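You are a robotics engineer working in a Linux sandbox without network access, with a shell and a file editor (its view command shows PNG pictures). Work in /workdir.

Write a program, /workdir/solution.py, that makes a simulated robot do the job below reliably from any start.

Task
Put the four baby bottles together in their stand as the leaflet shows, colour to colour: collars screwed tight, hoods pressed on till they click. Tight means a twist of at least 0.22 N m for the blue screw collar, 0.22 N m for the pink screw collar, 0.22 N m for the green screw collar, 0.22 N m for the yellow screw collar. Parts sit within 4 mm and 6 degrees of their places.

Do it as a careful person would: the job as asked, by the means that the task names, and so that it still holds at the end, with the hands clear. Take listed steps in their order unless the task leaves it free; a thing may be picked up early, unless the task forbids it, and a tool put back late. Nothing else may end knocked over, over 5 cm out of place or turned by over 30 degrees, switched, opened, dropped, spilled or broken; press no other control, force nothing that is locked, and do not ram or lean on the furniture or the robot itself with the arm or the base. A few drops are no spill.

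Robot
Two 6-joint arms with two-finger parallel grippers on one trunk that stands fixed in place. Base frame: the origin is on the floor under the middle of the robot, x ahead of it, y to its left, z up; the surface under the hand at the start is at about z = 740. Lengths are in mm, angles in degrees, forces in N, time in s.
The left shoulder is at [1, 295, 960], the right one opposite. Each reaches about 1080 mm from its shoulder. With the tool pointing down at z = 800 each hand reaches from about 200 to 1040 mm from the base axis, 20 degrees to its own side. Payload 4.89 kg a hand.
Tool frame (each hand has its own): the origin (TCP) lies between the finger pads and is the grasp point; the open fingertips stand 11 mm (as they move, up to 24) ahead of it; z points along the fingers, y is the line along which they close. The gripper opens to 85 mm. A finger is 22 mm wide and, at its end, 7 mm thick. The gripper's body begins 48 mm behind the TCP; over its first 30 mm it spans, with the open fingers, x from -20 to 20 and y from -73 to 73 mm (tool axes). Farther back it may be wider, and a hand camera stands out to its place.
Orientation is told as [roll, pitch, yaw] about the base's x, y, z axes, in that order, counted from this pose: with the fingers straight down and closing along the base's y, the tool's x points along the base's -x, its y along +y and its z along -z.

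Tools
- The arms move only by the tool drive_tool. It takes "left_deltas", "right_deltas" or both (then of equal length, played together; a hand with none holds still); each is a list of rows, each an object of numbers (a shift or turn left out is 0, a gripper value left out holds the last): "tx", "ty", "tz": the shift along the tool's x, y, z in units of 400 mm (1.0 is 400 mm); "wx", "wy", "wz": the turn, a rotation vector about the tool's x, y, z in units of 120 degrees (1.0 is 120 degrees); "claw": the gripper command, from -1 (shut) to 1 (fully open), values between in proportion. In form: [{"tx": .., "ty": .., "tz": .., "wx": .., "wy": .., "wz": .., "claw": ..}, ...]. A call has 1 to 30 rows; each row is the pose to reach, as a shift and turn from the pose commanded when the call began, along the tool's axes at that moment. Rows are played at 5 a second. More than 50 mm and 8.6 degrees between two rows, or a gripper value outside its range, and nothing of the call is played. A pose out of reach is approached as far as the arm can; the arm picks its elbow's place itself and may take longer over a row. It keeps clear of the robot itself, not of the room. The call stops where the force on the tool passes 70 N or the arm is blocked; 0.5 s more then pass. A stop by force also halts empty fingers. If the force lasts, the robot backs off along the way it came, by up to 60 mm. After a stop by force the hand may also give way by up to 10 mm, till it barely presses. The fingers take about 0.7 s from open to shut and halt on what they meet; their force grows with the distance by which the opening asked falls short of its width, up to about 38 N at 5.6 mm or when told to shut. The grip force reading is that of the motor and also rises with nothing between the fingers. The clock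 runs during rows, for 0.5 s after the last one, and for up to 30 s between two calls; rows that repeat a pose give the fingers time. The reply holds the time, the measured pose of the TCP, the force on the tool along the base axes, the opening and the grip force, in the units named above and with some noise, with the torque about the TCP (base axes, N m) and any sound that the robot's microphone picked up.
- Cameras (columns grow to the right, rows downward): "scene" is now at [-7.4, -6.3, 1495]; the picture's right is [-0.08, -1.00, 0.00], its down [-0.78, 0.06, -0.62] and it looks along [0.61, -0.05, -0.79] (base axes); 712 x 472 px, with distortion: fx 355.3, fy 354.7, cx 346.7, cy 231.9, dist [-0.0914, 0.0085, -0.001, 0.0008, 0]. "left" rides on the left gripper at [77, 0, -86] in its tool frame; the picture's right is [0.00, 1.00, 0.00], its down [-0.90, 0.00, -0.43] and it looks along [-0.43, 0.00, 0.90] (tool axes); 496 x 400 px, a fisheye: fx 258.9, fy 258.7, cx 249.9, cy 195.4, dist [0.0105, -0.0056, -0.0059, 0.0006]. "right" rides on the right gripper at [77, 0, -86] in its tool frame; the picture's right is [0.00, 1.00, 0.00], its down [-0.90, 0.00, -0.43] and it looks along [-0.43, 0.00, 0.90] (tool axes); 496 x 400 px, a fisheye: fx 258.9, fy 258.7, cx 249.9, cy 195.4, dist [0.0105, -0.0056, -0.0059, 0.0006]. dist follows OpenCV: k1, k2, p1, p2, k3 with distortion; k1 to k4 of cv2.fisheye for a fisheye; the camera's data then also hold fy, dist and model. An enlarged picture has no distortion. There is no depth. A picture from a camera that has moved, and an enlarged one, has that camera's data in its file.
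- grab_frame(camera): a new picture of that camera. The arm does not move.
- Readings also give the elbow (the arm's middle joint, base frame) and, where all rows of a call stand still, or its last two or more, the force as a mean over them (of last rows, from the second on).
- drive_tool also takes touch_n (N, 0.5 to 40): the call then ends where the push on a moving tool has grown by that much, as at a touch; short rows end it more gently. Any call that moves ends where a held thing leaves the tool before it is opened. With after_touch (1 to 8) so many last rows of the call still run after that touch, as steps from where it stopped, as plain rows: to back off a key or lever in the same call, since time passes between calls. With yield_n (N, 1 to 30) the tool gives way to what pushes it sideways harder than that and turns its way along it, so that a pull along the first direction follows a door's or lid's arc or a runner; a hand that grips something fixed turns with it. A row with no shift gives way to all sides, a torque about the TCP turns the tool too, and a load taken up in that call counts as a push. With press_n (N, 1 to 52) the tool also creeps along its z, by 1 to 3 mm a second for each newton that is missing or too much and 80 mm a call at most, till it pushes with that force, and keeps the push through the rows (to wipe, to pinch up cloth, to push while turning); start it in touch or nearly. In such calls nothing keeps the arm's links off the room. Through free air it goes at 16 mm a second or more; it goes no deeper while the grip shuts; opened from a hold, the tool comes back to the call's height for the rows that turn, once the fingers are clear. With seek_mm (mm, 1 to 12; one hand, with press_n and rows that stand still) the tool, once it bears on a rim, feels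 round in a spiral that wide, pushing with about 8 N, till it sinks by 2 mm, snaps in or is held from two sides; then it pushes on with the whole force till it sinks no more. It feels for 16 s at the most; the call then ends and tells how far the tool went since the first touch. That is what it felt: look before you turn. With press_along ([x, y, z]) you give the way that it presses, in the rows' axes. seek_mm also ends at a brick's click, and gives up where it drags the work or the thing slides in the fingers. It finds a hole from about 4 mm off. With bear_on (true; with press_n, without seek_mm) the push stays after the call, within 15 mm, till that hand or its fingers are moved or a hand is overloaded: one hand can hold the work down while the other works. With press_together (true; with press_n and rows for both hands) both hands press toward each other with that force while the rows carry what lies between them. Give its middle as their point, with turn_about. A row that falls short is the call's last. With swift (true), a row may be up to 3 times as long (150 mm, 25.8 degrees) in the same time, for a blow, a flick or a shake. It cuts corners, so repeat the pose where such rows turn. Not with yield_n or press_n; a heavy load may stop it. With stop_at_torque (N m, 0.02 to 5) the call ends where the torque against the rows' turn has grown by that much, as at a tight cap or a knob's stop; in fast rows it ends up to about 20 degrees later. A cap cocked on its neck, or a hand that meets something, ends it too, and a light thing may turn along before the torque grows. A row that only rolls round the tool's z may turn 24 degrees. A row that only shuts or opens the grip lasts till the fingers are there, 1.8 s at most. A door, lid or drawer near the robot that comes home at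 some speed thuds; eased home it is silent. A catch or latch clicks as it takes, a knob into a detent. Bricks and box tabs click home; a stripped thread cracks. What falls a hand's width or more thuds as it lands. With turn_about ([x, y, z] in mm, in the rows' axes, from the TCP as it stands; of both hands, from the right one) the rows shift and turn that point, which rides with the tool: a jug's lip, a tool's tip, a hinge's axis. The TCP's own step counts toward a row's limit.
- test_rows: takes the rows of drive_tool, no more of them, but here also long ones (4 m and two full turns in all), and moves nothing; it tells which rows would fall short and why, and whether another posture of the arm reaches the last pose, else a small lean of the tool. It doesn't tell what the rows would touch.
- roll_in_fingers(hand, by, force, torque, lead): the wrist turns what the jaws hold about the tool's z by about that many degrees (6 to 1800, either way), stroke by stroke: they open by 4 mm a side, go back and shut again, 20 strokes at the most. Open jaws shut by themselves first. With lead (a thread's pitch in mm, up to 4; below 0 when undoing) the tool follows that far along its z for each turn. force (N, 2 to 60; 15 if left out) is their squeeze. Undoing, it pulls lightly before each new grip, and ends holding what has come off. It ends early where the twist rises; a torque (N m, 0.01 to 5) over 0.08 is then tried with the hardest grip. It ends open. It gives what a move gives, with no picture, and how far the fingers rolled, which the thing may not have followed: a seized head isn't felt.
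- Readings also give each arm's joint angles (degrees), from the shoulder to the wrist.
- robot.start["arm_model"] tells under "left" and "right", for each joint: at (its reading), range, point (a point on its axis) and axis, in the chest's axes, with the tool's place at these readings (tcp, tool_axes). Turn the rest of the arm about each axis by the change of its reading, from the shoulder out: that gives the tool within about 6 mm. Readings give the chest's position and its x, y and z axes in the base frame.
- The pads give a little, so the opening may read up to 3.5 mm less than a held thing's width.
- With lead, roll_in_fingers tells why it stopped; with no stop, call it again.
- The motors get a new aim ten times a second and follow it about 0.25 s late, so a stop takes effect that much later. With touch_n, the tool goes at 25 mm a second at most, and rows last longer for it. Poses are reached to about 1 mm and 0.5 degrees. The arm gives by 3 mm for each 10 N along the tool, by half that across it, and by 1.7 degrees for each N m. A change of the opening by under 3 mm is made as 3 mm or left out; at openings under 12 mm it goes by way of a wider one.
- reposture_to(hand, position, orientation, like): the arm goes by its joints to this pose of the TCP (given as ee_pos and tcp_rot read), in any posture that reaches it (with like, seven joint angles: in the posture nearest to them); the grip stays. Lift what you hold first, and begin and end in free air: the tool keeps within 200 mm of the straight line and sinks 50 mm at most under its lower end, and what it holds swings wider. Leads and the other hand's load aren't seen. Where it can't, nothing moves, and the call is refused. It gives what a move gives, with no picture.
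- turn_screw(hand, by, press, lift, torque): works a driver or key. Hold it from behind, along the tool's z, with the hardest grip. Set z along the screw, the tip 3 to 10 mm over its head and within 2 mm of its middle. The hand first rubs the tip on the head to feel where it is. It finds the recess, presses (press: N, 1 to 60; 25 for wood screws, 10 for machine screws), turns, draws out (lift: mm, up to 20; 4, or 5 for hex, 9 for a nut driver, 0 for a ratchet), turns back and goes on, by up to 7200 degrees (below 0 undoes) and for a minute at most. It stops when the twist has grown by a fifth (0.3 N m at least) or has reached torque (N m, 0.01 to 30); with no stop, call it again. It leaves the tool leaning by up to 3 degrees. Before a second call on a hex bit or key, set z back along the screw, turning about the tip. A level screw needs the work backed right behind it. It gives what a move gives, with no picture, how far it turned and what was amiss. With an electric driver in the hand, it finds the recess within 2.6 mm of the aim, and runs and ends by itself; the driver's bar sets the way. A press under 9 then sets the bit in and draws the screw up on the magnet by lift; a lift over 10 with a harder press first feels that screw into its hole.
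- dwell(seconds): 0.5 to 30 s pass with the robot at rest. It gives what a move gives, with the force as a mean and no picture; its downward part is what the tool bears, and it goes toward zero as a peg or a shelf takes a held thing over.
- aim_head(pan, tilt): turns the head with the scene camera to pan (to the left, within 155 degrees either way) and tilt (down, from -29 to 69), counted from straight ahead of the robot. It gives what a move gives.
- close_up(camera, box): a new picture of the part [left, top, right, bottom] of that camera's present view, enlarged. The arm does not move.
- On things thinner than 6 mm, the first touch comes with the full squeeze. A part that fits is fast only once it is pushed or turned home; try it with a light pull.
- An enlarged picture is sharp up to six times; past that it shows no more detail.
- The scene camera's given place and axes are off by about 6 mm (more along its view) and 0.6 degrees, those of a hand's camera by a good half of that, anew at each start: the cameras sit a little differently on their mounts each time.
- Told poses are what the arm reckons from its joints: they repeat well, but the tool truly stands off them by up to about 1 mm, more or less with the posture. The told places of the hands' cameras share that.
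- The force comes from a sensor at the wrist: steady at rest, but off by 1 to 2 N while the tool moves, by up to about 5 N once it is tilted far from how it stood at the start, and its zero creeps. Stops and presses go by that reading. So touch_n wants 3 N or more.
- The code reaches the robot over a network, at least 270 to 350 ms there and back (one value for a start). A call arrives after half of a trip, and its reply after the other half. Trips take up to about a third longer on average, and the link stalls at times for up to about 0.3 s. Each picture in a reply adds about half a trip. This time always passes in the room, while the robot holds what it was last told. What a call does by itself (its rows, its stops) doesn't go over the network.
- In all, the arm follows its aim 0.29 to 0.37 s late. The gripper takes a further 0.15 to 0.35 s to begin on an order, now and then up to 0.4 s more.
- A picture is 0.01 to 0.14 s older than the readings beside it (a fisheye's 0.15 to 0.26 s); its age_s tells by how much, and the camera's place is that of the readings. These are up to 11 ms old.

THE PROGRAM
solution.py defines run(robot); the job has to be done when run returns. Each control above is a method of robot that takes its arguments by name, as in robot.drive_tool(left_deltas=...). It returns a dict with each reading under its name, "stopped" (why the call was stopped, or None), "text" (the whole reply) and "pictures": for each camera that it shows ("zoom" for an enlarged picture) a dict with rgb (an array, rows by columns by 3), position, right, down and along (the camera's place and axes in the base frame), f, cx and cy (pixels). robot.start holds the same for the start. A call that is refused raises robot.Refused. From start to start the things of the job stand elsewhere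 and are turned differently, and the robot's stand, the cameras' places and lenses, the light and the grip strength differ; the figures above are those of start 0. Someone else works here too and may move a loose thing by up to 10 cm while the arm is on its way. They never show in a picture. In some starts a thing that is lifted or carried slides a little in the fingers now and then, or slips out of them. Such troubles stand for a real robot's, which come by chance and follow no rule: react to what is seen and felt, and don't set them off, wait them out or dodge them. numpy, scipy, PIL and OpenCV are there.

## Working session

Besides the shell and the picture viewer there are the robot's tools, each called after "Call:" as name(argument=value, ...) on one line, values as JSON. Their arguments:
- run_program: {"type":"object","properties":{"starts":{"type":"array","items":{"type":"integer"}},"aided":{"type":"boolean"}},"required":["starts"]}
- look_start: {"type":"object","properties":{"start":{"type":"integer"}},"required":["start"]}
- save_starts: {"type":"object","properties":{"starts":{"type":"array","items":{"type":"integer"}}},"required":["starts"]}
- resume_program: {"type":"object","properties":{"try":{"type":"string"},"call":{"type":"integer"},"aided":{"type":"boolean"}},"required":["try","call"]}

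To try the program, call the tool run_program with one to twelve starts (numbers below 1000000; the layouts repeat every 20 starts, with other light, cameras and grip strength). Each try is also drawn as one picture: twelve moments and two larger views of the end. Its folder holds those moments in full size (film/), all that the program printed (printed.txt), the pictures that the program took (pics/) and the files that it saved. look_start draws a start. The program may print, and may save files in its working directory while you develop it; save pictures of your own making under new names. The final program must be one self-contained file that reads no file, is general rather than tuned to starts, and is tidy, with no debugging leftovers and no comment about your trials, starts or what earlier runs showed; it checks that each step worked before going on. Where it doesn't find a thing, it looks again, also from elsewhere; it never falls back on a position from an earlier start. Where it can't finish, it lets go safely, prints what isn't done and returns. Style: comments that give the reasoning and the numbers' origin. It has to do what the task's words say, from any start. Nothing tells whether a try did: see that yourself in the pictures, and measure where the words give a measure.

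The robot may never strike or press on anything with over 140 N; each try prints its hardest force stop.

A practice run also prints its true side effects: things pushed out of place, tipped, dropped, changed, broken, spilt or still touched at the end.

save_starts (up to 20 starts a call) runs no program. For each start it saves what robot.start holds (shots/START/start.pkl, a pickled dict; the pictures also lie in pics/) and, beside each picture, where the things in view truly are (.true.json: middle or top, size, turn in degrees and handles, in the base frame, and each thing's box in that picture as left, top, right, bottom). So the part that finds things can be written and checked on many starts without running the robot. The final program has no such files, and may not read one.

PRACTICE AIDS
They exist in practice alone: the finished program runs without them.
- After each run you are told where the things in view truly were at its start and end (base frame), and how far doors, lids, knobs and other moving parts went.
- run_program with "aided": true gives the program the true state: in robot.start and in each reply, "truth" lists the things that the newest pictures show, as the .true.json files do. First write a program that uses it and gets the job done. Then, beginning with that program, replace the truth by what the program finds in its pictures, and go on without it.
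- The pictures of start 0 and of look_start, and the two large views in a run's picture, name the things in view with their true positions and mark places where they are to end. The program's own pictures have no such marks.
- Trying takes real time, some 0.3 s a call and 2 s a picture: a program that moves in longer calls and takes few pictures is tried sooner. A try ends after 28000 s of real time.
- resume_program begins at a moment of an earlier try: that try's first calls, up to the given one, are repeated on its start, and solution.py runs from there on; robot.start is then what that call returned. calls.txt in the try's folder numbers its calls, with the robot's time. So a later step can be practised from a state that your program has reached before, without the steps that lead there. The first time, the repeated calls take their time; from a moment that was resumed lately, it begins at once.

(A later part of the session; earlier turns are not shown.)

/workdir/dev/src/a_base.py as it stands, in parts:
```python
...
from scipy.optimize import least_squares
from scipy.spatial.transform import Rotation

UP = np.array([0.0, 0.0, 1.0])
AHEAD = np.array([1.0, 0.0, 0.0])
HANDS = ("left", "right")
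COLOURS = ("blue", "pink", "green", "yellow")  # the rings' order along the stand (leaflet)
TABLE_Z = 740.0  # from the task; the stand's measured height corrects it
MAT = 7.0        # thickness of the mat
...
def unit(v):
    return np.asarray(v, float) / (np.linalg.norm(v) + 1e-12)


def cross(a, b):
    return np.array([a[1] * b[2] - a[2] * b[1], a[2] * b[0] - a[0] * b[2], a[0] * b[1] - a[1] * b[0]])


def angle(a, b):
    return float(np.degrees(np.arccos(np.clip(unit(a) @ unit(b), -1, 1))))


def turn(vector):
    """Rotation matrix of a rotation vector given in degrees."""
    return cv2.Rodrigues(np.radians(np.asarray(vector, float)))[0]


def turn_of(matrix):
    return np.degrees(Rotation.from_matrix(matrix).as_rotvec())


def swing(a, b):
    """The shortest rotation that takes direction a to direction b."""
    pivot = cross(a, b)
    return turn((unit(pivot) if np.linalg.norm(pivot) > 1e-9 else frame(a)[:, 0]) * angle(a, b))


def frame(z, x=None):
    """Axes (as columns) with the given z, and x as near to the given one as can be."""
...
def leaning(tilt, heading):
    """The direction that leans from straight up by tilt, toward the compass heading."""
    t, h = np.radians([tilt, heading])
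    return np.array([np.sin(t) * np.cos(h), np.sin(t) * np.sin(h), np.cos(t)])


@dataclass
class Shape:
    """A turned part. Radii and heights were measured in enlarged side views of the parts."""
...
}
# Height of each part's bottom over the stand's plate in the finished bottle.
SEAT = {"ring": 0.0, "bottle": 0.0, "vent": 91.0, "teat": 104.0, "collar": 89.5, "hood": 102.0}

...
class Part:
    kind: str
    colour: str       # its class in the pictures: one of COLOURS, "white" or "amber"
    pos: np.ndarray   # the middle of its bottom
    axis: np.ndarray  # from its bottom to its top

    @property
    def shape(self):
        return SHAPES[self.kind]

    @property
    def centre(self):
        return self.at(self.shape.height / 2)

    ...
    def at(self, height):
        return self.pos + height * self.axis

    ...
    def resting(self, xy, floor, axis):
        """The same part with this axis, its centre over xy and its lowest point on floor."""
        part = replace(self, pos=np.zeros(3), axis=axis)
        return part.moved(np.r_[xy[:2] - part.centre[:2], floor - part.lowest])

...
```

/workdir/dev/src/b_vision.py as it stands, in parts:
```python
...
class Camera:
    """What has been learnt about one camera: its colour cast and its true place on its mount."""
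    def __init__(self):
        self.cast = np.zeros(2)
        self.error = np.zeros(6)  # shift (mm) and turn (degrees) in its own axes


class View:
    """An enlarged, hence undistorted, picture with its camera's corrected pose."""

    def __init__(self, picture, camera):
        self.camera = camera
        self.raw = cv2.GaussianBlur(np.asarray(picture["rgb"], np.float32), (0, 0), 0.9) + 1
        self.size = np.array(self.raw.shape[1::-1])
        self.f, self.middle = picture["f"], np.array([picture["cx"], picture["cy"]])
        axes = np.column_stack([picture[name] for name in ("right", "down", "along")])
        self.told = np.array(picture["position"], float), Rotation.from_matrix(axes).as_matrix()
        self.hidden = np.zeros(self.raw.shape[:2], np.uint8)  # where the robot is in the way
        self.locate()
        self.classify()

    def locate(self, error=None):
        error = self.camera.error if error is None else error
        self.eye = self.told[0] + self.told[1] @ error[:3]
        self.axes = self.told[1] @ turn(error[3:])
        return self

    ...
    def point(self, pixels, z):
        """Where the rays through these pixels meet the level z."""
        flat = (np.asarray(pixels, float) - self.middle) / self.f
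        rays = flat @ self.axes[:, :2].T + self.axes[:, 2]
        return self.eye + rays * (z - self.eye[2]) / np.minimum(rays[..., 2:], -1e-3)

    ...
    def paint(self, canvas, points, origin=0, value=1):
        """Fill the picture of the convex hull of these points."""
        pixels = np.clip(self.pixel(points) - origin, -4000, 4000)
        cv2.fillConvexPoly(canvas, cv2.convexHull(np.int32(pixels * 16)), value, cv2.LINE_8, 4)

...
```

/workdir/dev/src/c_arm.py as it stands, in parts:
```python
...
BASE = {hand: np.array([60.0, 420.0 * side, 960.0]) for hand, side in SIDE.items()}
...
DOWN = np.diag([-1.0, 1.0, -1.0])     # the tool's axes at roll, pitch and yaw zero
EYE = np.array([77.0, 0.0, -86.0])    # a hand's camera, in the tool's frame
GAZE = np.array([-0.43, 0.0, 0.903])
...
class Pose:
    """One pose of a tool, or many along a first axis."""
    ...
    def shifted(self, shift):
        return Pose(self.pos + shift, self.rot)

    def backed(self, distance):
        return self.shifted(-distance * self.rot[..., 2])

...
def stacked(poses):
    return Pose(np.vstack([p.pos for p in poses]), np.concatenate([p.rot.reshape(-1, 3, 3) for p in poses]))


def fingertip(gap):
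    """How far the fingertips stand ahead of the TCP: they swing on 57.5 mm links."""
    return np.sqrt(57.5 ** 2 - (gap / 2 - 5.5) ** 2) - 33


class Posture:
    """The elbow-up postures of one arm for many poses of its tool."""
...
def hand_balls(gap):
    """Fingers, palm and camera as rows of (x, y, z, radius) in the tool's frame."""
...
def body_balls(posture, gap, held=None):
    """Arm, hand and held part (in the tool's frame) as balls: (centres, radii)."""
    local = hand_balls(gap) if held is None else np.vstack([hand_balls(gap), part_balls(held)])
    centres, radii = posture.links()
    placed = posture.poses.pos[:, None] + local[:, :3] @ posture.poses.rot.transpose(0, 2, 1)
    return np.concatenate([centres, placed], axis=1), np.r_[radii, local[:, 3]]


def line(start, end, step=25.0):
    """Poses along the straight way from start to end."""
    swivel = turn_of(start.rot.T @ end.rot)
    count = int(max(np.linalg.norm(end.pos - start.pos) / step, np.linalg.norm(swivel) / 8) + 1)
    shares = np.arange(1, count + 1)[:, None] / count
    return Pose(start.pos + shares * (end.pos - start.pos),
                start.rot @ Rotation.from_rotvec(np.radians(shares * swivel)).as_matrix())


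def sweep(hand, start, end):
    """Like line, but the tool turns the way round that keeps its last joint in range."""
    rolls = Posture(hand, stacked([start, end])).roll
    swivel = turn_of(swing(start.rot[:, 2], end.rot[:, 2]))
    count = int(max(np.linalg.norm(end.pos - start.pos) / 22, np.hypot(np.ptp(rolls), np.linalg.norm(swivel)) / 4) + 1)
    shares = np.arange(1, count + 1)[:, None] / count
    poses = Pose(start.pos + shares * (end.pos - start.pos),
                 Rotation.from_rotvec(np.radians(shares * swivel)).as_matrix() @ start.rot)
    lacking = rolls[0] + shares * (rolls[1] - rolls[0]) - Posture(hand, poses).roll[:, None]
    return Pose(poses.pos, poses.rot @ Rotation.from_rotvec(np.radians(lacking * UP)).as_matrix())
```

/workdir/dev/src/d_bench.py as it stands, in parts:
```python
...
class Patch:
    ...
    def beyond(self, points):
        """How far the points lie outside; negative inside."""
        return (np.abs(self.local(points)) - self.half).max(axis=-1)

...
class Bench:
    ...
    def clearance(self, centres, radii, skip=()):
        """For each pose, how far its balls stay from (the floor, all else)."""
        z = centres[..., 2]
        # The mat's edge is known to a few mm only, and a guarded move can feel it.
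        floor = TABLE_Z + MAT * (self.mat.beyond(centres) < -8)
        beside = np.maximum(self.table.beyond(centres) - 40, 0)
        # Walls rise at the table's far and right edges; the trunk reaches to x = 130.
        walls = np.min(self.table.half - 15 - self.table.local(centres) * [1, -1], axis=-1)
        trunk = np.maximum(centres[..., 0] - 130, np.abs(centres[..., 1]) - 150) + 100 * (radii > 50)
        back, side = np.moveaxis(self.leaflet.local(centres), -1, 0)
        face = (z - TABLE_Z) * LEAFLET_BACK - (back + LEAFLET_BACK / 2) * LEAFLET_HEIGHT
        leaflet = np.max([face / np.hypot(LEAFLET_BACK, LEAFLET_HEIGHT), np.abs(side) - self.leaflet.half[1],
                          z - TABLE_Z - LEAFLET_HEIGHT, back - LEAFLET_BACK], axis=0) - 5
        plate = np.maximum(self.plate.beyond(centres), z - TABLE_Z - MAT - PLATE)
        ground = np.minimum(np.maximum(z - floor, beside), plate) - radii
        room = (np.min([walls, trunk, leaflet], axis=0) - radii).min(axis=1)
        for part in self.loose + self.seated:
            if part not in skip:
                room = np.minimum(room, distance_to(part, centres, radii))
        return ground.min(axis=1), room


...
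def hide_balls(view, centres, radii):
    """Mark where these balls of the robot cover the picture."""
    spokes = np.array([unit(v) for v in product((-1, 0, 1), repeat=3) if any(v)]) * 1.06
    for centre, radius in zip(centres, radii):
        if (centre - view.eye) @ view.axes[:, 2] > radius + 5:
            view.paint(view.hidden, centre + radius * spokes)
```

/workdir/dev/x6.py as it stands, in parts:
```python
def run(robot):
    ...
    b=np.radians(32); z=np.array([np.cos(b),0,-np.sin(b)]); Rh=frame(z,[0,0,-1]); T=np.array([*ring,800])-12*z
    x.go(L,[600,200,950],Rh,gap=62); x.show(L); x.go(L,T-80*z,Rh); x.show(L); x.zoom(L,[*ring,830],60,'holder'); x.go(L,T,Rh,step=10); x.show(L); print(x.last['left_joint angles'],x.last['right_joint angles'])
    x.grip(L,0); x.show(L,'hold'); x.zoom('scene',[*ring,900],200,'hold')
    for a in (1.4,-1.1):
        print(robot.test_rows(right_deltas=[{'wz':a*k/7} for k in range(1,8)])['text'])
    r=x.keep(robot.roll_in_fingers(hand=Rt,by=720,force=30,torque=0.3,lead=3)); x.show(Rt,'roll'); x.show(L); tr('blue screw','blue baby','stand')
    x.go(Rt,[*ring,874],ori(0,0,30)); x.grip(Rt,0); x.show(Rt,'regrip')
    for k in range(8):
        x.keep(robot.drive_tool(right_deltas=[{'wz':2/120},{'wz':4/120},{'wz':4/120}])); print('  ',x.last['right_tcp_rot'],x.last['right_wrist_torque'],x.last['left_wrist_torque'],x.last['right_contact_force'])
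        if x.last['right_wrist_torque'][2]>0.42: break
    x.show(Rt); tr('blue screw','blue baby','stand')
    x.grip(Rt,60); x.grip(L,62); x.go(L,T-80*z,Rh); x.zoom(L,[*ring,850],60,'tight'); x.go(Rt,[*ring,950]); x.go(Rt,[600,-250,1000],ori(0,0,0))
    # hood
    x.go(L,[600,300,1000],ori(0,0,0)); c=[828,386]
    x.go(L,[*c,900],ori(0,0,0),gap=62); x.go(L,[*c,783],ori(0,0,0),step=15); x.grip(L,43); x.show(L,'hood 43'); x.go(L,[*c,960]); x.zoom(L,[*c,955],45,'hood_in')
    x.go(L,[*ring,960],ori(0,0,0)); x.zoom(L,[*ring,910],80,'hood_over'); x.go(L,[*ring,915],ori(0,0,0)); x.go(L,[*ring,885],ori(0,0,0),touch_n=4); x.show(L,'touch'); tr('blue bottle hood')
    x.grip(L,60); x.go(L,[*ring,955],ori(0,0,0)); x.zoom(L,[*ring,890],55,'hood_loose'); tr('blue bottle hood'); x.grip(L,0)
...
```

```bash
cd /workdir
python3 - <<'E'
s=open('/workdir/dev/src/b_vision.py').read()
s=s.replace('''    def __init__(self, picture, camera):
        self.camera = camera
''','''    def __init__(self, picture, camera, mount=np.eye(3)):
        self.camera, self.mount = camera, mount
''')
s=s.replace('''        self.eye = self.told[0] + self.told[1] @ error[:3]
        self.axes = self.told[1] @ turn(error[3:])''','''        self.eye = self.told[0] + self.mount @ error[:3]
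        self.axes = turn(self.mount @ error[3:]) @ self.told[1]''')
s=s.replace("in its own axes","in the axes of its mount")
open('/workdir/dev/src/b_vision.py','w').write(s)
s=open('/workdir/dev/src/d_bench.py').read()
s=s.replace("self.table.half - 15 - self.table.local","self.table.half - self.table.local")
open('/workdir/dev/src/d_bench.py','w').write(s)
E
cat > dev/src/e_rig.py <<'E'


# ---------------------------------------------------------------------------- moving and looking

# High and wide, where the hands hide nothing of the table from the head.
PARK = {"left": Pose(np.array([320.0, 430.0, 1150.0]), DOWN), "right": Pose(np.array([320.0, -400.0, 1150.0]), DOWN)}
CLUTTER = TABLE_Z + MAT + 125  # no loose part reaches this height, wherever it may have been put
SHUT, WIDE = 0.0, 85.0


class Mishap(Exception):
    """Something is not as expected; look afresh and try again."""


def other_hand(hand):
    return HANDS[1 - HANDS.index(hand)]


class Rig:
    """The robot: its readings, its moves clear of the bench, and its pictures."""

    def __init__(self, robot, bench):
        self.robot, self.bench, self.reading = robot, bench, robot.start
        self.lenses = dict(robot.start["pictures"])
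        self.cameras = {name: Camera() for name in ("scene", *HANDS)}
        self.held = dict.fromkeys(HANDS)  # each hand's part, in its tool's frame

    def call(self, control, **arguments):
        self.reading = getattr(self.robot, control)(**arguments)
        return self.reading

    def pose(self, hand):
        spin = Rotation.from_euler("xyz", self.reading[f"{hand}_tcp_rot"], degrees=True).as_matrix()
        return Pose(np.array(self.reading[f"{hand}_ee_pos"], float), spin @ DOWN)

    def gap(self, hand):
        return self.reading[f"{hand}_finger_gap"]

    def body(self, hand):
        centres, radii = body_balls(Posture(hand, stacked([self.pose(hand)])), self.gap(hand), self.held[hand])
        return centres[0], radii

    def grip(self, hand, gap):
        self.call("drive_tool", **{f"{hand}_deltas": [{"claw": gap / 42.5 - 1}] * 2})

    def drive(self, hand, poses, gap=None, **options):
        """Play these poses as rows. Returns why it stopped early, or None."""
        # 20 rows of 8 degrees keep each call's turn under half a revolution.
        for first in range(0, len(poses.pos), 20):
            start, some = self.pose(hand), poses[first:first + 20]
            steps = np.hstack([(some.pos - start.pos) @ start.rot / 400, turn_of(start.rot.T @ some.rot) / 120])
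            rows = [dict(zip(("tx", "ty", "tz", "wx", "wy", "wz"), step.tolist())) for step in steps]
            if gap is not None:
                rows[0]["claw"] = gap / 42.5 - 1
            if stopped := self.call("drive_tool", **{f"{hand}_deltas": rows}, **options)["stopped"]:
                return stopped
        return None

    def follow(self, hand, path, gap=None):
        """Go along a finely spaced path in rows of 44 mm and 7.5 degrees at most."""
        path = stacked([self.pose(hand), path])
        rows = [0]
        for index in range(2, len(path.pos)):
            last = path[rows[-1]]
            if (np.linalg.norm(path.pos[index] - last.pos) > 44
                    or np.linalg.norm(turn_of(last.rot.T @ path.rot[index])) > 7.5):
                rows.append(index - 1)
        # The last pose comes twice, so that the arm is at rest for a picture.
        if stopped := self.drive(hand, path[rows[1:] + [-1, -1]], gap):
            raise Mishap(f"the {hand} arm stopped: {stopped}")

    def slide(self, hand, goal, gap=None):
        self.follow(hand, line(self.pose(hand), goal, 10), gap)

    def feel(self, hand, goal, force):
        """Go straight to goal, gently at the end. Returns by how far a touch left it short."""
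        start = self.pose(hand)
        way = goal.pos - start.pos
        # The first row takes out what the last move left over, square to the way.
        along = min((goal.rot[:, 2], -UP), key=lambda direction: angle(direction, way))
        start = goal.shifted(-along * (way @ along))
        slow = goal.shifted(-along * min(way @ along, 8))
        # A stop lags by 0.3 s, so the last 8 mm go at 8 mm a second.
        self.drive(hand, stacked([start, line(start, slow, 12), line(slow, goal, 1.7)]), touch_n=force)
        return (goal.pos - self.pose(hand).pos) @ along

    def room(self, hand, poses, gap, held=None, skip=(), partner=None):
        """For each pose: (joints' spare, distance to the floor, distance to all else).

        The other arm counts where it stands, or as `partner` (centres, radii) has it.
        """
        posture = Posture(hand, poses)
        centres, radii = body_balls(posture, gap, held)
        ground, room = self.bench.clearance(centres, radii, skip)
        others, sizes = self.body(other_hand(hand)) if partner is None else partner
        others, sizes, big = others[sizes > 8], sizes[sizes > 8], radii > 8
        apart = cdist(centres[:, big].reshape(-1, 3), others).reshape(len(room), -1, len(sizes))
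        return posture.spare, ground, np.minimum(room, (apart - sizes - radii[big, None]).min(axis=(1, 2)))

    def travel(self, hand, goal, gap=None):
        """Go to goal by the shortest of the ways up, across and down that keeps clear."""
        start, held = self.pose(hand), self.held[hand]
        width = self.gap(hand) if gap is None else max(gap, self.gap(hand))

        def waypoints(end):
            lowest = np.min(np.subtract(*(lambda c, r: (c[0, :, 2], r))(
                *body_balls(Posture(hand, stacked([end])), width, held))))
            home = unit((BASE[hand] - end.pos) * [1, 1, 0])
            rise = max(CLUTTER - lowest, 0)
            return [(end.shifted(up * UP + back * home), 3 * max(rise - up, 0))
                    for up in {0, rise, rise + 50, rise + 110, rise + 190} for back in (0, 70, 180)]

        def length(option):
            (out, low_out), (into, low_in) = option
            legs = np.linalg.norm(np.diff([start.pos, out.pos, into.pos, goal.pos], axis=0), axis=1)
            # Only a short hop may stay among the things on the table.
            return legs.sum() + 0.2 * (legs[0] + legs[2]) + (low_out + low_in) * (legs[1] > 45)

        best = -np.inf, None
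        for (out, _), (into, _) in sorted(product(waypoints(start), waypoints(goal)), key=length):
            path = stacked([start, line(start, out, 15), sweep(hand, out, into), line(into, goal, 15)])
            spare = Posture(hand, path).spare
            if spare.min() < min(0, spare[0] - 0.5):
                continue
            _, ground, room = self.room(hand, path, width, held)
            # Wanted are 22 mm, since the arm cuts corners; near its ends a way can't have them.
            free = np.minimum(ground, room)
            wanted = np.min([free[end] - 2 + 0.2 * np.linalg.norm(path.pos - path.pos[end], axis=1)
                             for end in (0, -1)], axis=0).clip(max=22)
            score = np.min(free - wanted) - 100 * (free.min() < min(free[0], free[-1], 6) - 2)
            if score > best[0] + 2:
                best = score, path
            if score >= 0:
                break
        if best[0] < -50:
            raise Mishap(f"the {hand} arm has no clear way to {goal.pos.round()}")
        self.follow(hand, best[1], gap)

    def park(self, *hands):
        for hand in hands:
            if np.linalg.norm(self.pose(hand).pos - PARK[hand].pos) > 10:
                self.travel(hand, PARK[hand])

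    @staticmethod
    def parked(hand):
        centres, radii = body_balls(Posture(hand, stacked([PARK[hand]])), WIDE)
        return centres[0], radii

    def picture(self, name, points):
        """An enlarged view of these points, with the robot's own parts marked as hidden."""
        lens = self.lenses[name]
        size = np.array(lens["rgb"].shape[1::-1])
        if name == "scene":
            mount, aspect = np.eye(3), 1.5
            local = (points - lens["position"]) @ np.column_stack([lens[k] for k in ("right", "down", "along")])
            flat = local[:, :2] / local[:, 2:]
            flat *= 1 + lens["dist"][0] * np.sum(flat ** 2, axis=1, keepdims=True).clip(max=2)
        else:
            pose = self.pose(name)
            mount, aspect = pose.rot, 1.0
            local = ((points - pose.pos) @ pose.rot - EYE) @ frame(GAZE, np.array([0.0, 1.0, 0.0]))
            off = np.linalg.norm(local[:, :2], axis=1, keepdims=True) + 1e-9
            flat = local[:, :2] / off * np.arctan2(off, local[:, 2:])  # a fisheye maps angles evenly
        pixels = (flat * lens["f"] + [lens["cx"], lens["cy"]]).clip(0, size)
        # Past six times, enlarging shows no more.
        half = np.array([aspect, 1]) * np.max([*np.ptp(pixels, axis=0) / [2 * aspect, 2], size[1] / 10])
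        half = np.minimum(half, size / 2 if name == "scene" else 185)
        middle = np.clip((pixels.min(axis=0) + pixels.max(axis=0)) / 2, half, size - half)
        box = [int(v) for v in np.r_[middle - half, middle + half].round()]
        view = View(self.robot.close_up(camera=name, box=box)["pictures"]["zoom"], self.cameras[name], mount)
        for hand in HANDS:
            if hand != name:
                centres, radii = self.body(hand)
                hide_balls(view, centres, radii + 14)
        if name != "scene":
            hide_fingers(view, pose, self.gap(name))
        return view

    def viewpoint(self, hand, point, distance, like=None, skip=()):
        """A pose, turned about as `like`, from which this hand's camera sees the point."""
        # 17 degrees off the tool's axis, a thing shows well above the fingertips.
        ray = np.array([-np.sin(np.radians(17)), 0, np.cos(np.radians(17))])
        leans = [UP] + [leaning(tilt, heading) for tilt in (20, 40) for heading in range(0, 360, 45)]
        rots = np.array([swing(UP, lean) @ turn(yaw * UP) @ DOWN for lean in leans for yaw in range(0, 360, 30)])
        poses = Pose(point - rots @ (EYE + distance * ray), rots)
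        spare, ground, room = self.room(hand, poses, WIDE, partner=self.parked(other_hand(hand)))
        sight = poses.pos[:, None] + (EYE + np.arange(30, distance - 40, 15)[:, None] * ray) @ rots.transpose(0, 2, 1)
        clear = self.bench.clearance(sight, np.zeros(sight.shape[1]), skip)[1]
        like = self.pose(hand).rot if like is None else like
        cost = (np.linalg.norm(turn_of(like.T @ rots), axis=1) + 4 * np.maximum(25 - clear, 0)
                + 5 * np.maximum(30 - np.minimum(ground, room), 0) + 5 * np.maximum(8 - spare, 0))
        cost[(spare < 0) | (np.minimum(ground, room) < 12)] = np.inf
        return poses[cost.argmin()] if np.isfinite(cost.min()) else None

    def look(self, hand, point, distance, radius, like=None, skip=()):
        """Bring this hand's camera to see the point and `radius` mm around it."""
        pose = self.viewpoint(hand, point, distance, like, skip)
        if pose is None:
            raise Mishap(f"the {hand} hand cannot look at {point.round()}")
        self.park(other_hand(hand))
        self.travel(hand, pose, WIDE)
        return self.picture(hand, around(point, radius))


def around(point, radius):
    return point + radius * np.array([unit(v) for v in product((-1, 0, 1), repeat=3) if any(v)])


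def hide_fingers(view, pose, gap):
    inner, tip = gap / 2, fingertip(gap)
    for side in (-1, 1):
        pad = np.array(list(product((-12, 12), (side * (inner - 0.8), side * (inner + 8)), (tip - 40, tip + 1))))
        view.paint(view.hidden, pose.pos + pad @ pose.rot.T)
    balls = hand_balls(gap)
    balls = balls[(balls[:, 0] < 40) & (balls[:, 3] > 4)]
    hide_balls(view, pose.pos + balls[:, :3] @ pose.rot.T, balls[:, 3])
E
python3 - <<'E'
s=open('/workdir/dev/src/e_rig.py').read()
s=s.replace('''            lowest = np.min(np.subtract(*(lambda c, r: (c[0, :, 2], r))(
                *body_balls(Posture(hand, stacked([end])), width, held))))
''','''            centres, radii = body_balls(Posture(hand, stacked([end])), width, held)
''').replace("rise = max(CLUTTER - lowest, 0)","rise = max(CLUTTER - np.min(centres[0, :, 2] - radii), 0)")
open('/workdir/dev/src/e_rig.py','w').write(s)
s=open('/workdir/dev/src/d_bench.py').read()
s=s.replace('''    spokes = np.array([unit(v) for v in product((-1, 0, 1), repeat=3) if any(v)]) * 1.06
''','').replace("view.paint(view.hidden, centre + radius * spokes)","view.paint(view.hidden, around(centre, 1.06 * radius))")
open('/workdir/dev/src/d_bench.py','w').write(s)
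s=open('/workdir/dev/src/e_rig.py').read()
i=s.index('def around('); j=s.index('def hide_fingers')
s=s[:i]+s[j:]
open('/workdir/dev/src/e_rig.py','w').write(s)
s=open('/workdir/dev/src/a_base.py').read()
s=s.replace('''@dataclass
class Shape''','''SPOKES = np.array([unit(v) for v in product((-1, 0, 1), repeat=3) if any(v)])


def around(point, radius):
    """Points on a ball."""
    return point + radius * SPOKES


@dataclass
class Shape''').replace("from scipy.spatial.transform","from scipy.spatial.distance import cdist\nfrom scipy.spatial.transform")
open('/workdir/dev/src/a_base.py','w').write(s)
s=open('/workdir/dev/src/c_arm.py').read()
s=s.replace("np.linalg.norm(swivel) / 8) + 1)","np.linalg.norm(swivel) / 3.6) + 1)").replace("np.linalg.norm(swivel)) / 4) + 1)","np.linalg.norm(swivel)) / 2.4) + 1)").replace("np.linalg.norm(end.pos - start.pos) / 22,","np.linalg.norm(end.pos - start.pos) / 21,")
open('/workdir/dev/src/c_arm.py','w').write(s)
E
cat > dev/src/f_plan.py <<'E'


# ---------------------------------------------------------------------------- choosing grasps

@dataclass
class Grasp:
    """How a kind of part is taken. Slant is the angle between the fingers and its axis."""
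    height: float   # on the part, of the pads' contact
    beyond: float   # how far the fingertips reach past the contact
    width: float    # the gap that is read when it is held
    opening: float  # 7 mm to spare on each side
    squeeze: float  # the gap that is asked for
    slants: tuple   # with which it can be set on its seat


GRASPS = {
    "bottle": Grasp(60, 10, 47.7, 62, SHUT, (0, 20, 35, 45, 55, 62)),
    "vent": Grasp(11, 4.5, 33.3, 48, SHUT, (0,)),
    "teat": Grasp(8, 3, 21.6, 42, SHUT, (0,)),
    "collar": Grasp(7.5, 3.5, 47.4, 62, SHUT, (0, 15)),
    "hood": Grasp(21, 7, 44.5, 62, 41, (0, 15, 25, 35)),  # thin-walled: about 15 N is plenty
}
FALLEN_SLANTS = (25, 45, 65, 90, 115, 135, 155, 180)  # for parts that first have to be turned
STEEPEST = 63.0  # a tool tilted farther from straight down brings the wrist onto the table
HOP_COST = 120.0


def in_hand(part, slant):
    """The part in the tool's frame, as it is meant to be held."""
    grasp = GRASPS[part.kind]
    axis = np.array([np.sin(np.radians(slant)), 0, -np.cos(np.radians(slant))])
    contact = (fingertip(grasp.width) - grasp.beyond) * UP
    return replace(part, pos=contact - grasp.height * axis, axis=axis)


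def pose_for(held, goal, like):
    """The tool's pose, turned as little as can be from `like`, that brings held to goal."""
    rot = swing(like @ held.axis, goal.axis) @ like
    return Pose(goal.pos - rot @ held.pos, rot)


def stand_off(part):
    """How far back along the tool the fingertips are 20 mm clear of the part."""
    grasp = GRASPS[part.kind]
    return max(part.shape.height - grasp.height + grasp.beyond + 20, 50)


def aside(pose, point):
    """The shift, away from the camera, that keeps a held part from hiding the point under it."""
    return 28 * unit((point - pose.pos - pose.rot @ EYE) * [1, 1, 0])


@dataclass
class Hop:
    """One carry of a part by one hand."""
    cost: float
    part: Part
    goal: Part
    hand: str
    slant: float
    pick: np.ndarray   # the tool's axes at the grasp
    place: np.ndarray  # and at the release
    colour: str        # of the ring that the part is meant for
    final: bool        # goal is the seat, not a resting place on the way


class Planner:
    def __init__(self, rig):
        self.rig, self.bench = rig, rig.bench

    def seat(self, part, colour):
        """Where the part rests when it is set on this colour's stack."""
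        ring, top = self.bench.stacks[colour][0], self.bench.stacks[colour][-1]
        return replace(part, pos=np.r_[top.pos[:2], ring.pos[2] + SEAT[part.kind]], axis=UP)

    def lift(self, goal):
        """How high over its goal a part is held for the last look."""
        tops = [part.at(part.shape.height)[2] for part in self.bench.seated
                if np.linalg.norm((part.pos - goal.pos)[:2]) < 100]
        return max(max(tops, default=0) + 14 - goal.lowest, 40)

    def holds(self, part, slants, skip=(), placing=False):
        """The best way to hold the part here, for each (hand, slant): (cost, tool's axes)."""
        grasp, found = GRASPS[part.kind], {}
        below = [other for other in self.bench.seated
                 if other.kind != "ring" and np.linalg.norm((other.pos - part.pos)[:2]) < 20]
        spins = Rotation.from_rotvec(np.radians(np.arange(0, 360, 15))[:, None] * part.axis).as_matrix()
        level = frame(part.axis, UP if part.tilt > 1 else AHEAD)  # its y is level
        for hand, slant in product(HANDS, {sign * s for s in slants for sign in (1, -1)} - {-180}):
            held = in_hand(part, slant)
            rots = spins @ level @ frame(held.axis, cross([0, 1, 0], held.axis)).T
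            tilt = np.degrees(np.arccos(np.clip(-rots[:, 2, 2], -1, 1)))
            askew = np.degrees(np.arcsin(np.abs(rots[:, 2, 1])))
            poses = Pose(part.pos - rots @ held.pos, rots)
            posture = Posture(hand, poses)
            cost = 0.3 * tilt + 0.3 * abs(slant) + 1.5 * askew + 0.04 * np.abs(posture.roll)
            cost += 0.03 * np.linalg.norm(part.pos - BASE[hand])
            usable = (tilt <= STEEPEST) & (askew < 25) & (posture.spare > 0)
            if not usable.any():
                continue
            poses, cost = poses[usable], cost[usable]
            stations = [poses, poses.backed(25), poses.backed(stand_off(part)), poses.shifted(25 * UP),
                        poses.shifted(self.lift(part) * UP)]
            if placing:
                stations.append(stations[-1].shifted([aside(poses[k], part.pos) for k in range(len(cost))]))
            spare, ground, room = (values.reshape(len(stations), -1).min(axis=0) for values in self.rig.room(
                hand, stacked(stations), grasp.opening, skip=[*skip, *below], partner=Rig.parked(other_hand(hand))))
            cost += 0.4 * np.maximum(16 - room, 0) ** 2 + np.maximum(10 - spare, 0)
            cost[(spare < 0) | (ground < 0) | (room < 2.5)] = np.inf
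            if np.isfinite(cost.min()):
                found[hand, slant] = cost.min(), poses.rot[cost.argmin()]
        return found

    def resting_places(self, part, count=7):
        """Free places on the mat, spread over it, the roomiest first."""
        mat = self.bench.mat
        spots = np.array([mat.place(a, b, TABLE_Z + MAT + 12) for a in np.arange(55 - mat.half[0], mat.half[0] - 54, 30)
                          for b in np.arange(55 - mat.half[1], mat.half[1] - 54, 30)])
        others = [other.centre[:2] for other in self.bench.loose if other is not part] + [(0, 0)]
        free = np.min([cdist(spots[:, :2], others).min(axis=1) - 30, self.bench.plate.beyond(spots),
                       self.bench.leaflet.beyond(spots)], axis=0)
        # Near the middle both hands reach.
        merit = np.minimum(free, 100) - 0.05 * np.abs(spots[:, 1]) - 1000 * (free < 32)
        places = []
        while len(places) < count and merit.max() > -500:
            places.append(spots[merit.argmax()])
            merit[np.linalg.norm(spots - places[-1], axis=1) < 100] = -1000
        return places

    def route(self, parts, colours, staged=True):
        """The first hop of the cheapest way for one of these parts to one of these stacks."""
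        seating = GRASPS[parts[0].kind].slants
        slants = {*seating, *(FALLEN_SLANTS if max(part.tilt for part in parts) > 45 else ())}
        best = None
        starts = {part: self.holds(part, slants, [part]) for part in parts}
        for colour in colours:
            fitting = [part for part in parts if part.colour not in COLOURS or part.colour == colour]
            if not fitting:
                continue
            goal = self.seat(fitting[0], colour)
            end = self.holds(goal, seating, placing=True)
            for part in fitting:
                hop = cheapest(part, starts[part], [(goal, end, 0.0)], colour, True)
                if hop and (best is None or hop.cost < best.cost):
                    best = hop
        if staged and (best is None or best.cost > 2 * HOP_COST):
            detours = [self.detour(part, starts[part], colour, slants) for part in parts if starts[part]
                       for colour in colours if part.colour not in COLOURS or part.colour == colour]
            best = min(filter(None, [best, *detours]), key=lambda hop: hop.cost, default=None)
        return best

    def detour(self, part, start, colour, slants):
        """The first hop of a way that sets the part down on the mat, up to three times."""
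        goal = self.seat(part, colour)
        reached = [(goal, self.holds(goal, GRASPS[part.kind].slants, placing=True), 0.0)]
        places, stops, best = self.resting_places(part), [], None
        lying = [leaning(part.shape.rests[0], heading) for heading in range(0, 360, 60)]
        for axes in ([UP], lying if part.tilt > 45 else [], []):
            for place, axis in product(places, axes):
                # It is let go 2 mm over the mat, so that no error in height presses it down.
                stop = part.resting(place, TABLE_Z + MAT + 2, axis)
                stops.append((stop, self.holds(stop, slants, [part], placing=True)))
            hops = [(stop, ways, cheapest(stop, ways, reached, colour, False)) for stop, ways in stops]
            onward = [(stop, ways, hop.cost + HOP_COST) for stop, ways, hop in hops if hop]
            best = cheapest(part, start, onward, colour, False)
            if best and best.cost < 3.5 * HOP_COST:
                break
            reached = reached[:1] + onward
        return best


def cheapest(part, start, ends, colour, final):
    """The best hop to one of ends, each (goal, holds there, cost from there on)."""
    hops = [Hop(start[way][0] + ways[way][0] + rest, part, goal, *way, start[way][1], ways[way][1], colour, final)
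            for goal, ways, rest in ends if goal is not part for way in start.keys() & ways.keys()]
    return min(hops, key=lambda hop: hop.cost, default=None)
E
python3 - <<'E'
s=open('/workdir/dev/src/a_base.py').read()
s=s.replace('''# Height of each part's bottom over the stand's plate in the finished bottle.
SEAT = {"ring": 0.0, "bottle": 0.0, "vent": 91.0, "teat": 104.0, "collar": 89.5, "hood": 102.0}''','''# Height of each part's bottom over the stand's plate when it is just set on its seat.
SEAT = {"bottle": 0.0, "vent": 91.0, "teat": 104.0, "collar": 95.5, "hood": 103.0}''')
open('/workdir/dev/src/a_base.py','w').write(s)
E
grep -n "text\b" dev/x6.py | head -3; sed -n 1,60p dev/x6.py; grep -i -m6 "roll\|snap" runs/009_start14/printed.txt | cut -c1-700
```

```text
12:        print(robot.test_rows(right_deltas=[{'wz':a*k/7} for k in range(1,8)])['text'])
def run(robot):
    x=X(robot); L,Rt='left','right'
    x.keep(robot.dwell(seconds=0.5)); x.grab('scene')
    ring=np.array([740.,127])
    def tr(*names):
        x.grab('scene'); print('   truth',[(t['name'][:10],t['centre'],t['yaw'],t['tilt']) for t in [x.near(n,ring) for n in names]])
    x.grip(Rt,60); x.go(Rt,[*ring,930],ori(0,0,0)); x.go(Rt,[*ring,877],ori(0,0,0))
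    b=np.radians(32); z=np.array([np.cos(b),0,-np.sin(b)]); Rh=frame(z,[0,0,-1]); T=np.array([*ring,800])-12*z
    x.go(L,[600,200,950],Rh,gap=62); x.show(L); x.go(L,T-80*z,Rh); x.show(L); x.zoom(L,[*ring,830],60,'holder'); x.go(L,T,Rh,step=10); x.show(L); print(x.last['left_joint angles'],x.last['right_joint angles'])
    x.grip(L,0); x.show(L,'hold'); x.zoom('scene',[*ring,900],200,'hold')
    for a in (1.4,-1.1):
        print(robot.test_rows(right_deltas=[{'wz':a*k/7} for k in range(1,8)])['text'])
    r=x.keep(robot.roll_in_fingers(hand=Rt,by=720,force=30,torque=0.3,lead=3)); x.show(Rt,'roll'); x.show(L); tr('blue screw','blue baby','stand')
    x.go(Rt,[*ring,874],ori(0,0,30)); x.grip(Rt,0); x.show(Rt,'regrip')
    for k in range(8):
        x.keep(robot.drive_tool(right_deltas=[{'wz':2/120},{'wz':4/120},{'wz':4/120}])); print('  ',x.last['right_tcp_rot'],x.last['right_wrist_torque'],x.last['left_wrist_torque'],x.last['right_contact_force'])
        if x.last['right_wrist_torque'][2]>0.42: break
    x.show(Rt); tr('blue screw','blue baby','stand')
    x.grip(Rt,60); x.grip(L,62); x.go(L,T-80*z,Rh); x.zoom(L,[*ring,850],60,'tight'); x.go(Rt,[*ring,950]); x.go(Rt,[600,-250,1000],ori(0,0,0))
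    # hood
    x.go(L,[600,300,1000],ori(0,0,0)); c=[828,386]
    x.go(L,[*c,900],ori(0,0,0),gap=62); x.go(L,[*c,783],ori(0,0,0),step=15); x.grip(L,43); x.show(L,'hood 43'); x.go(L,[*c,960]); x.zoom(L,[*c,955],45,'hood_in')
    x.go(L,[*ring,960],ori(0,0,0)); x.zoom(L,[*ring,910],80,'hood_over'); x.go(L,[*ring,915],ori(0,0,0)); x.go(L,[*ring,885],ori(0,0,0),touch_n=4); x.show(L,'touch'); tr('blue bottle hood')
    x.grip(L,60); x.go(L,[*ring,955],ori(0,0,0)); x.zoom(L,[*ring,890],55,'hood_loose'); tr('blue bottle hood'); x.grip(L,0)
    x.go(L,[*ring,920],ori(0,0,0),touch_n=4); x.show(L,'touch')
    for n in (6,10,15,20,26):
        x.keep(robot.drive_tool(left_deltas=[{}]*3,press_n=n)); x.show(L,'press %d'%n)
    x.go(L,[*ring,960],gap=60); x.zoom(L,[*ring,890],55,'hood_on'); tr('blue bottle hood','blue screw','teat')
    # the hand from the side
    x.go(L,[650,0,1000],ori(0,0,90),gap=56)
    Rc=frame(unit([1,0,-1]),[0,0,-1]); C=np.array([280.,0,1040]); x.go(Rt,C-Rc@[77,0,-86],Rc)
    x.zoom(Rt,[650,0,1060],120,'hand90'); x.go(L,[650,0,1000],ori(0,0,0)); x.zoom(Rt,[650,0,1060],120,'hand0')
    x.save()
roll right t 221.3 [739.9, 126.7, 872.9] [-0.9, -0.5, 0.5] F [-0.2, -0.2, 0.1] T [0.01, -0.03, -0.01] gap 70.7 gf 0.1 |  ['fingers rolled: 720.0', 'strokes: 6']
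 left t 221.3 [729.9, 126.9, 805.8] [0.7, -57.9, -0.9] F [0.0, 1.5, 2.8] T [-0.13, 0.23, -0.15] gap 47.6 gf 33.5 |  ['fingers rolled: 720.0', 'strokes: 6']
press 20 left t 279.1 [740.8, 126.4, 927.9] [-0.3, -0.3, 0.0] F [-2.2, 1.2, 19.4] T [0.14, 0.11, 0.03] gap 0.0 gf 23.8 |  ['heard: snap']
```

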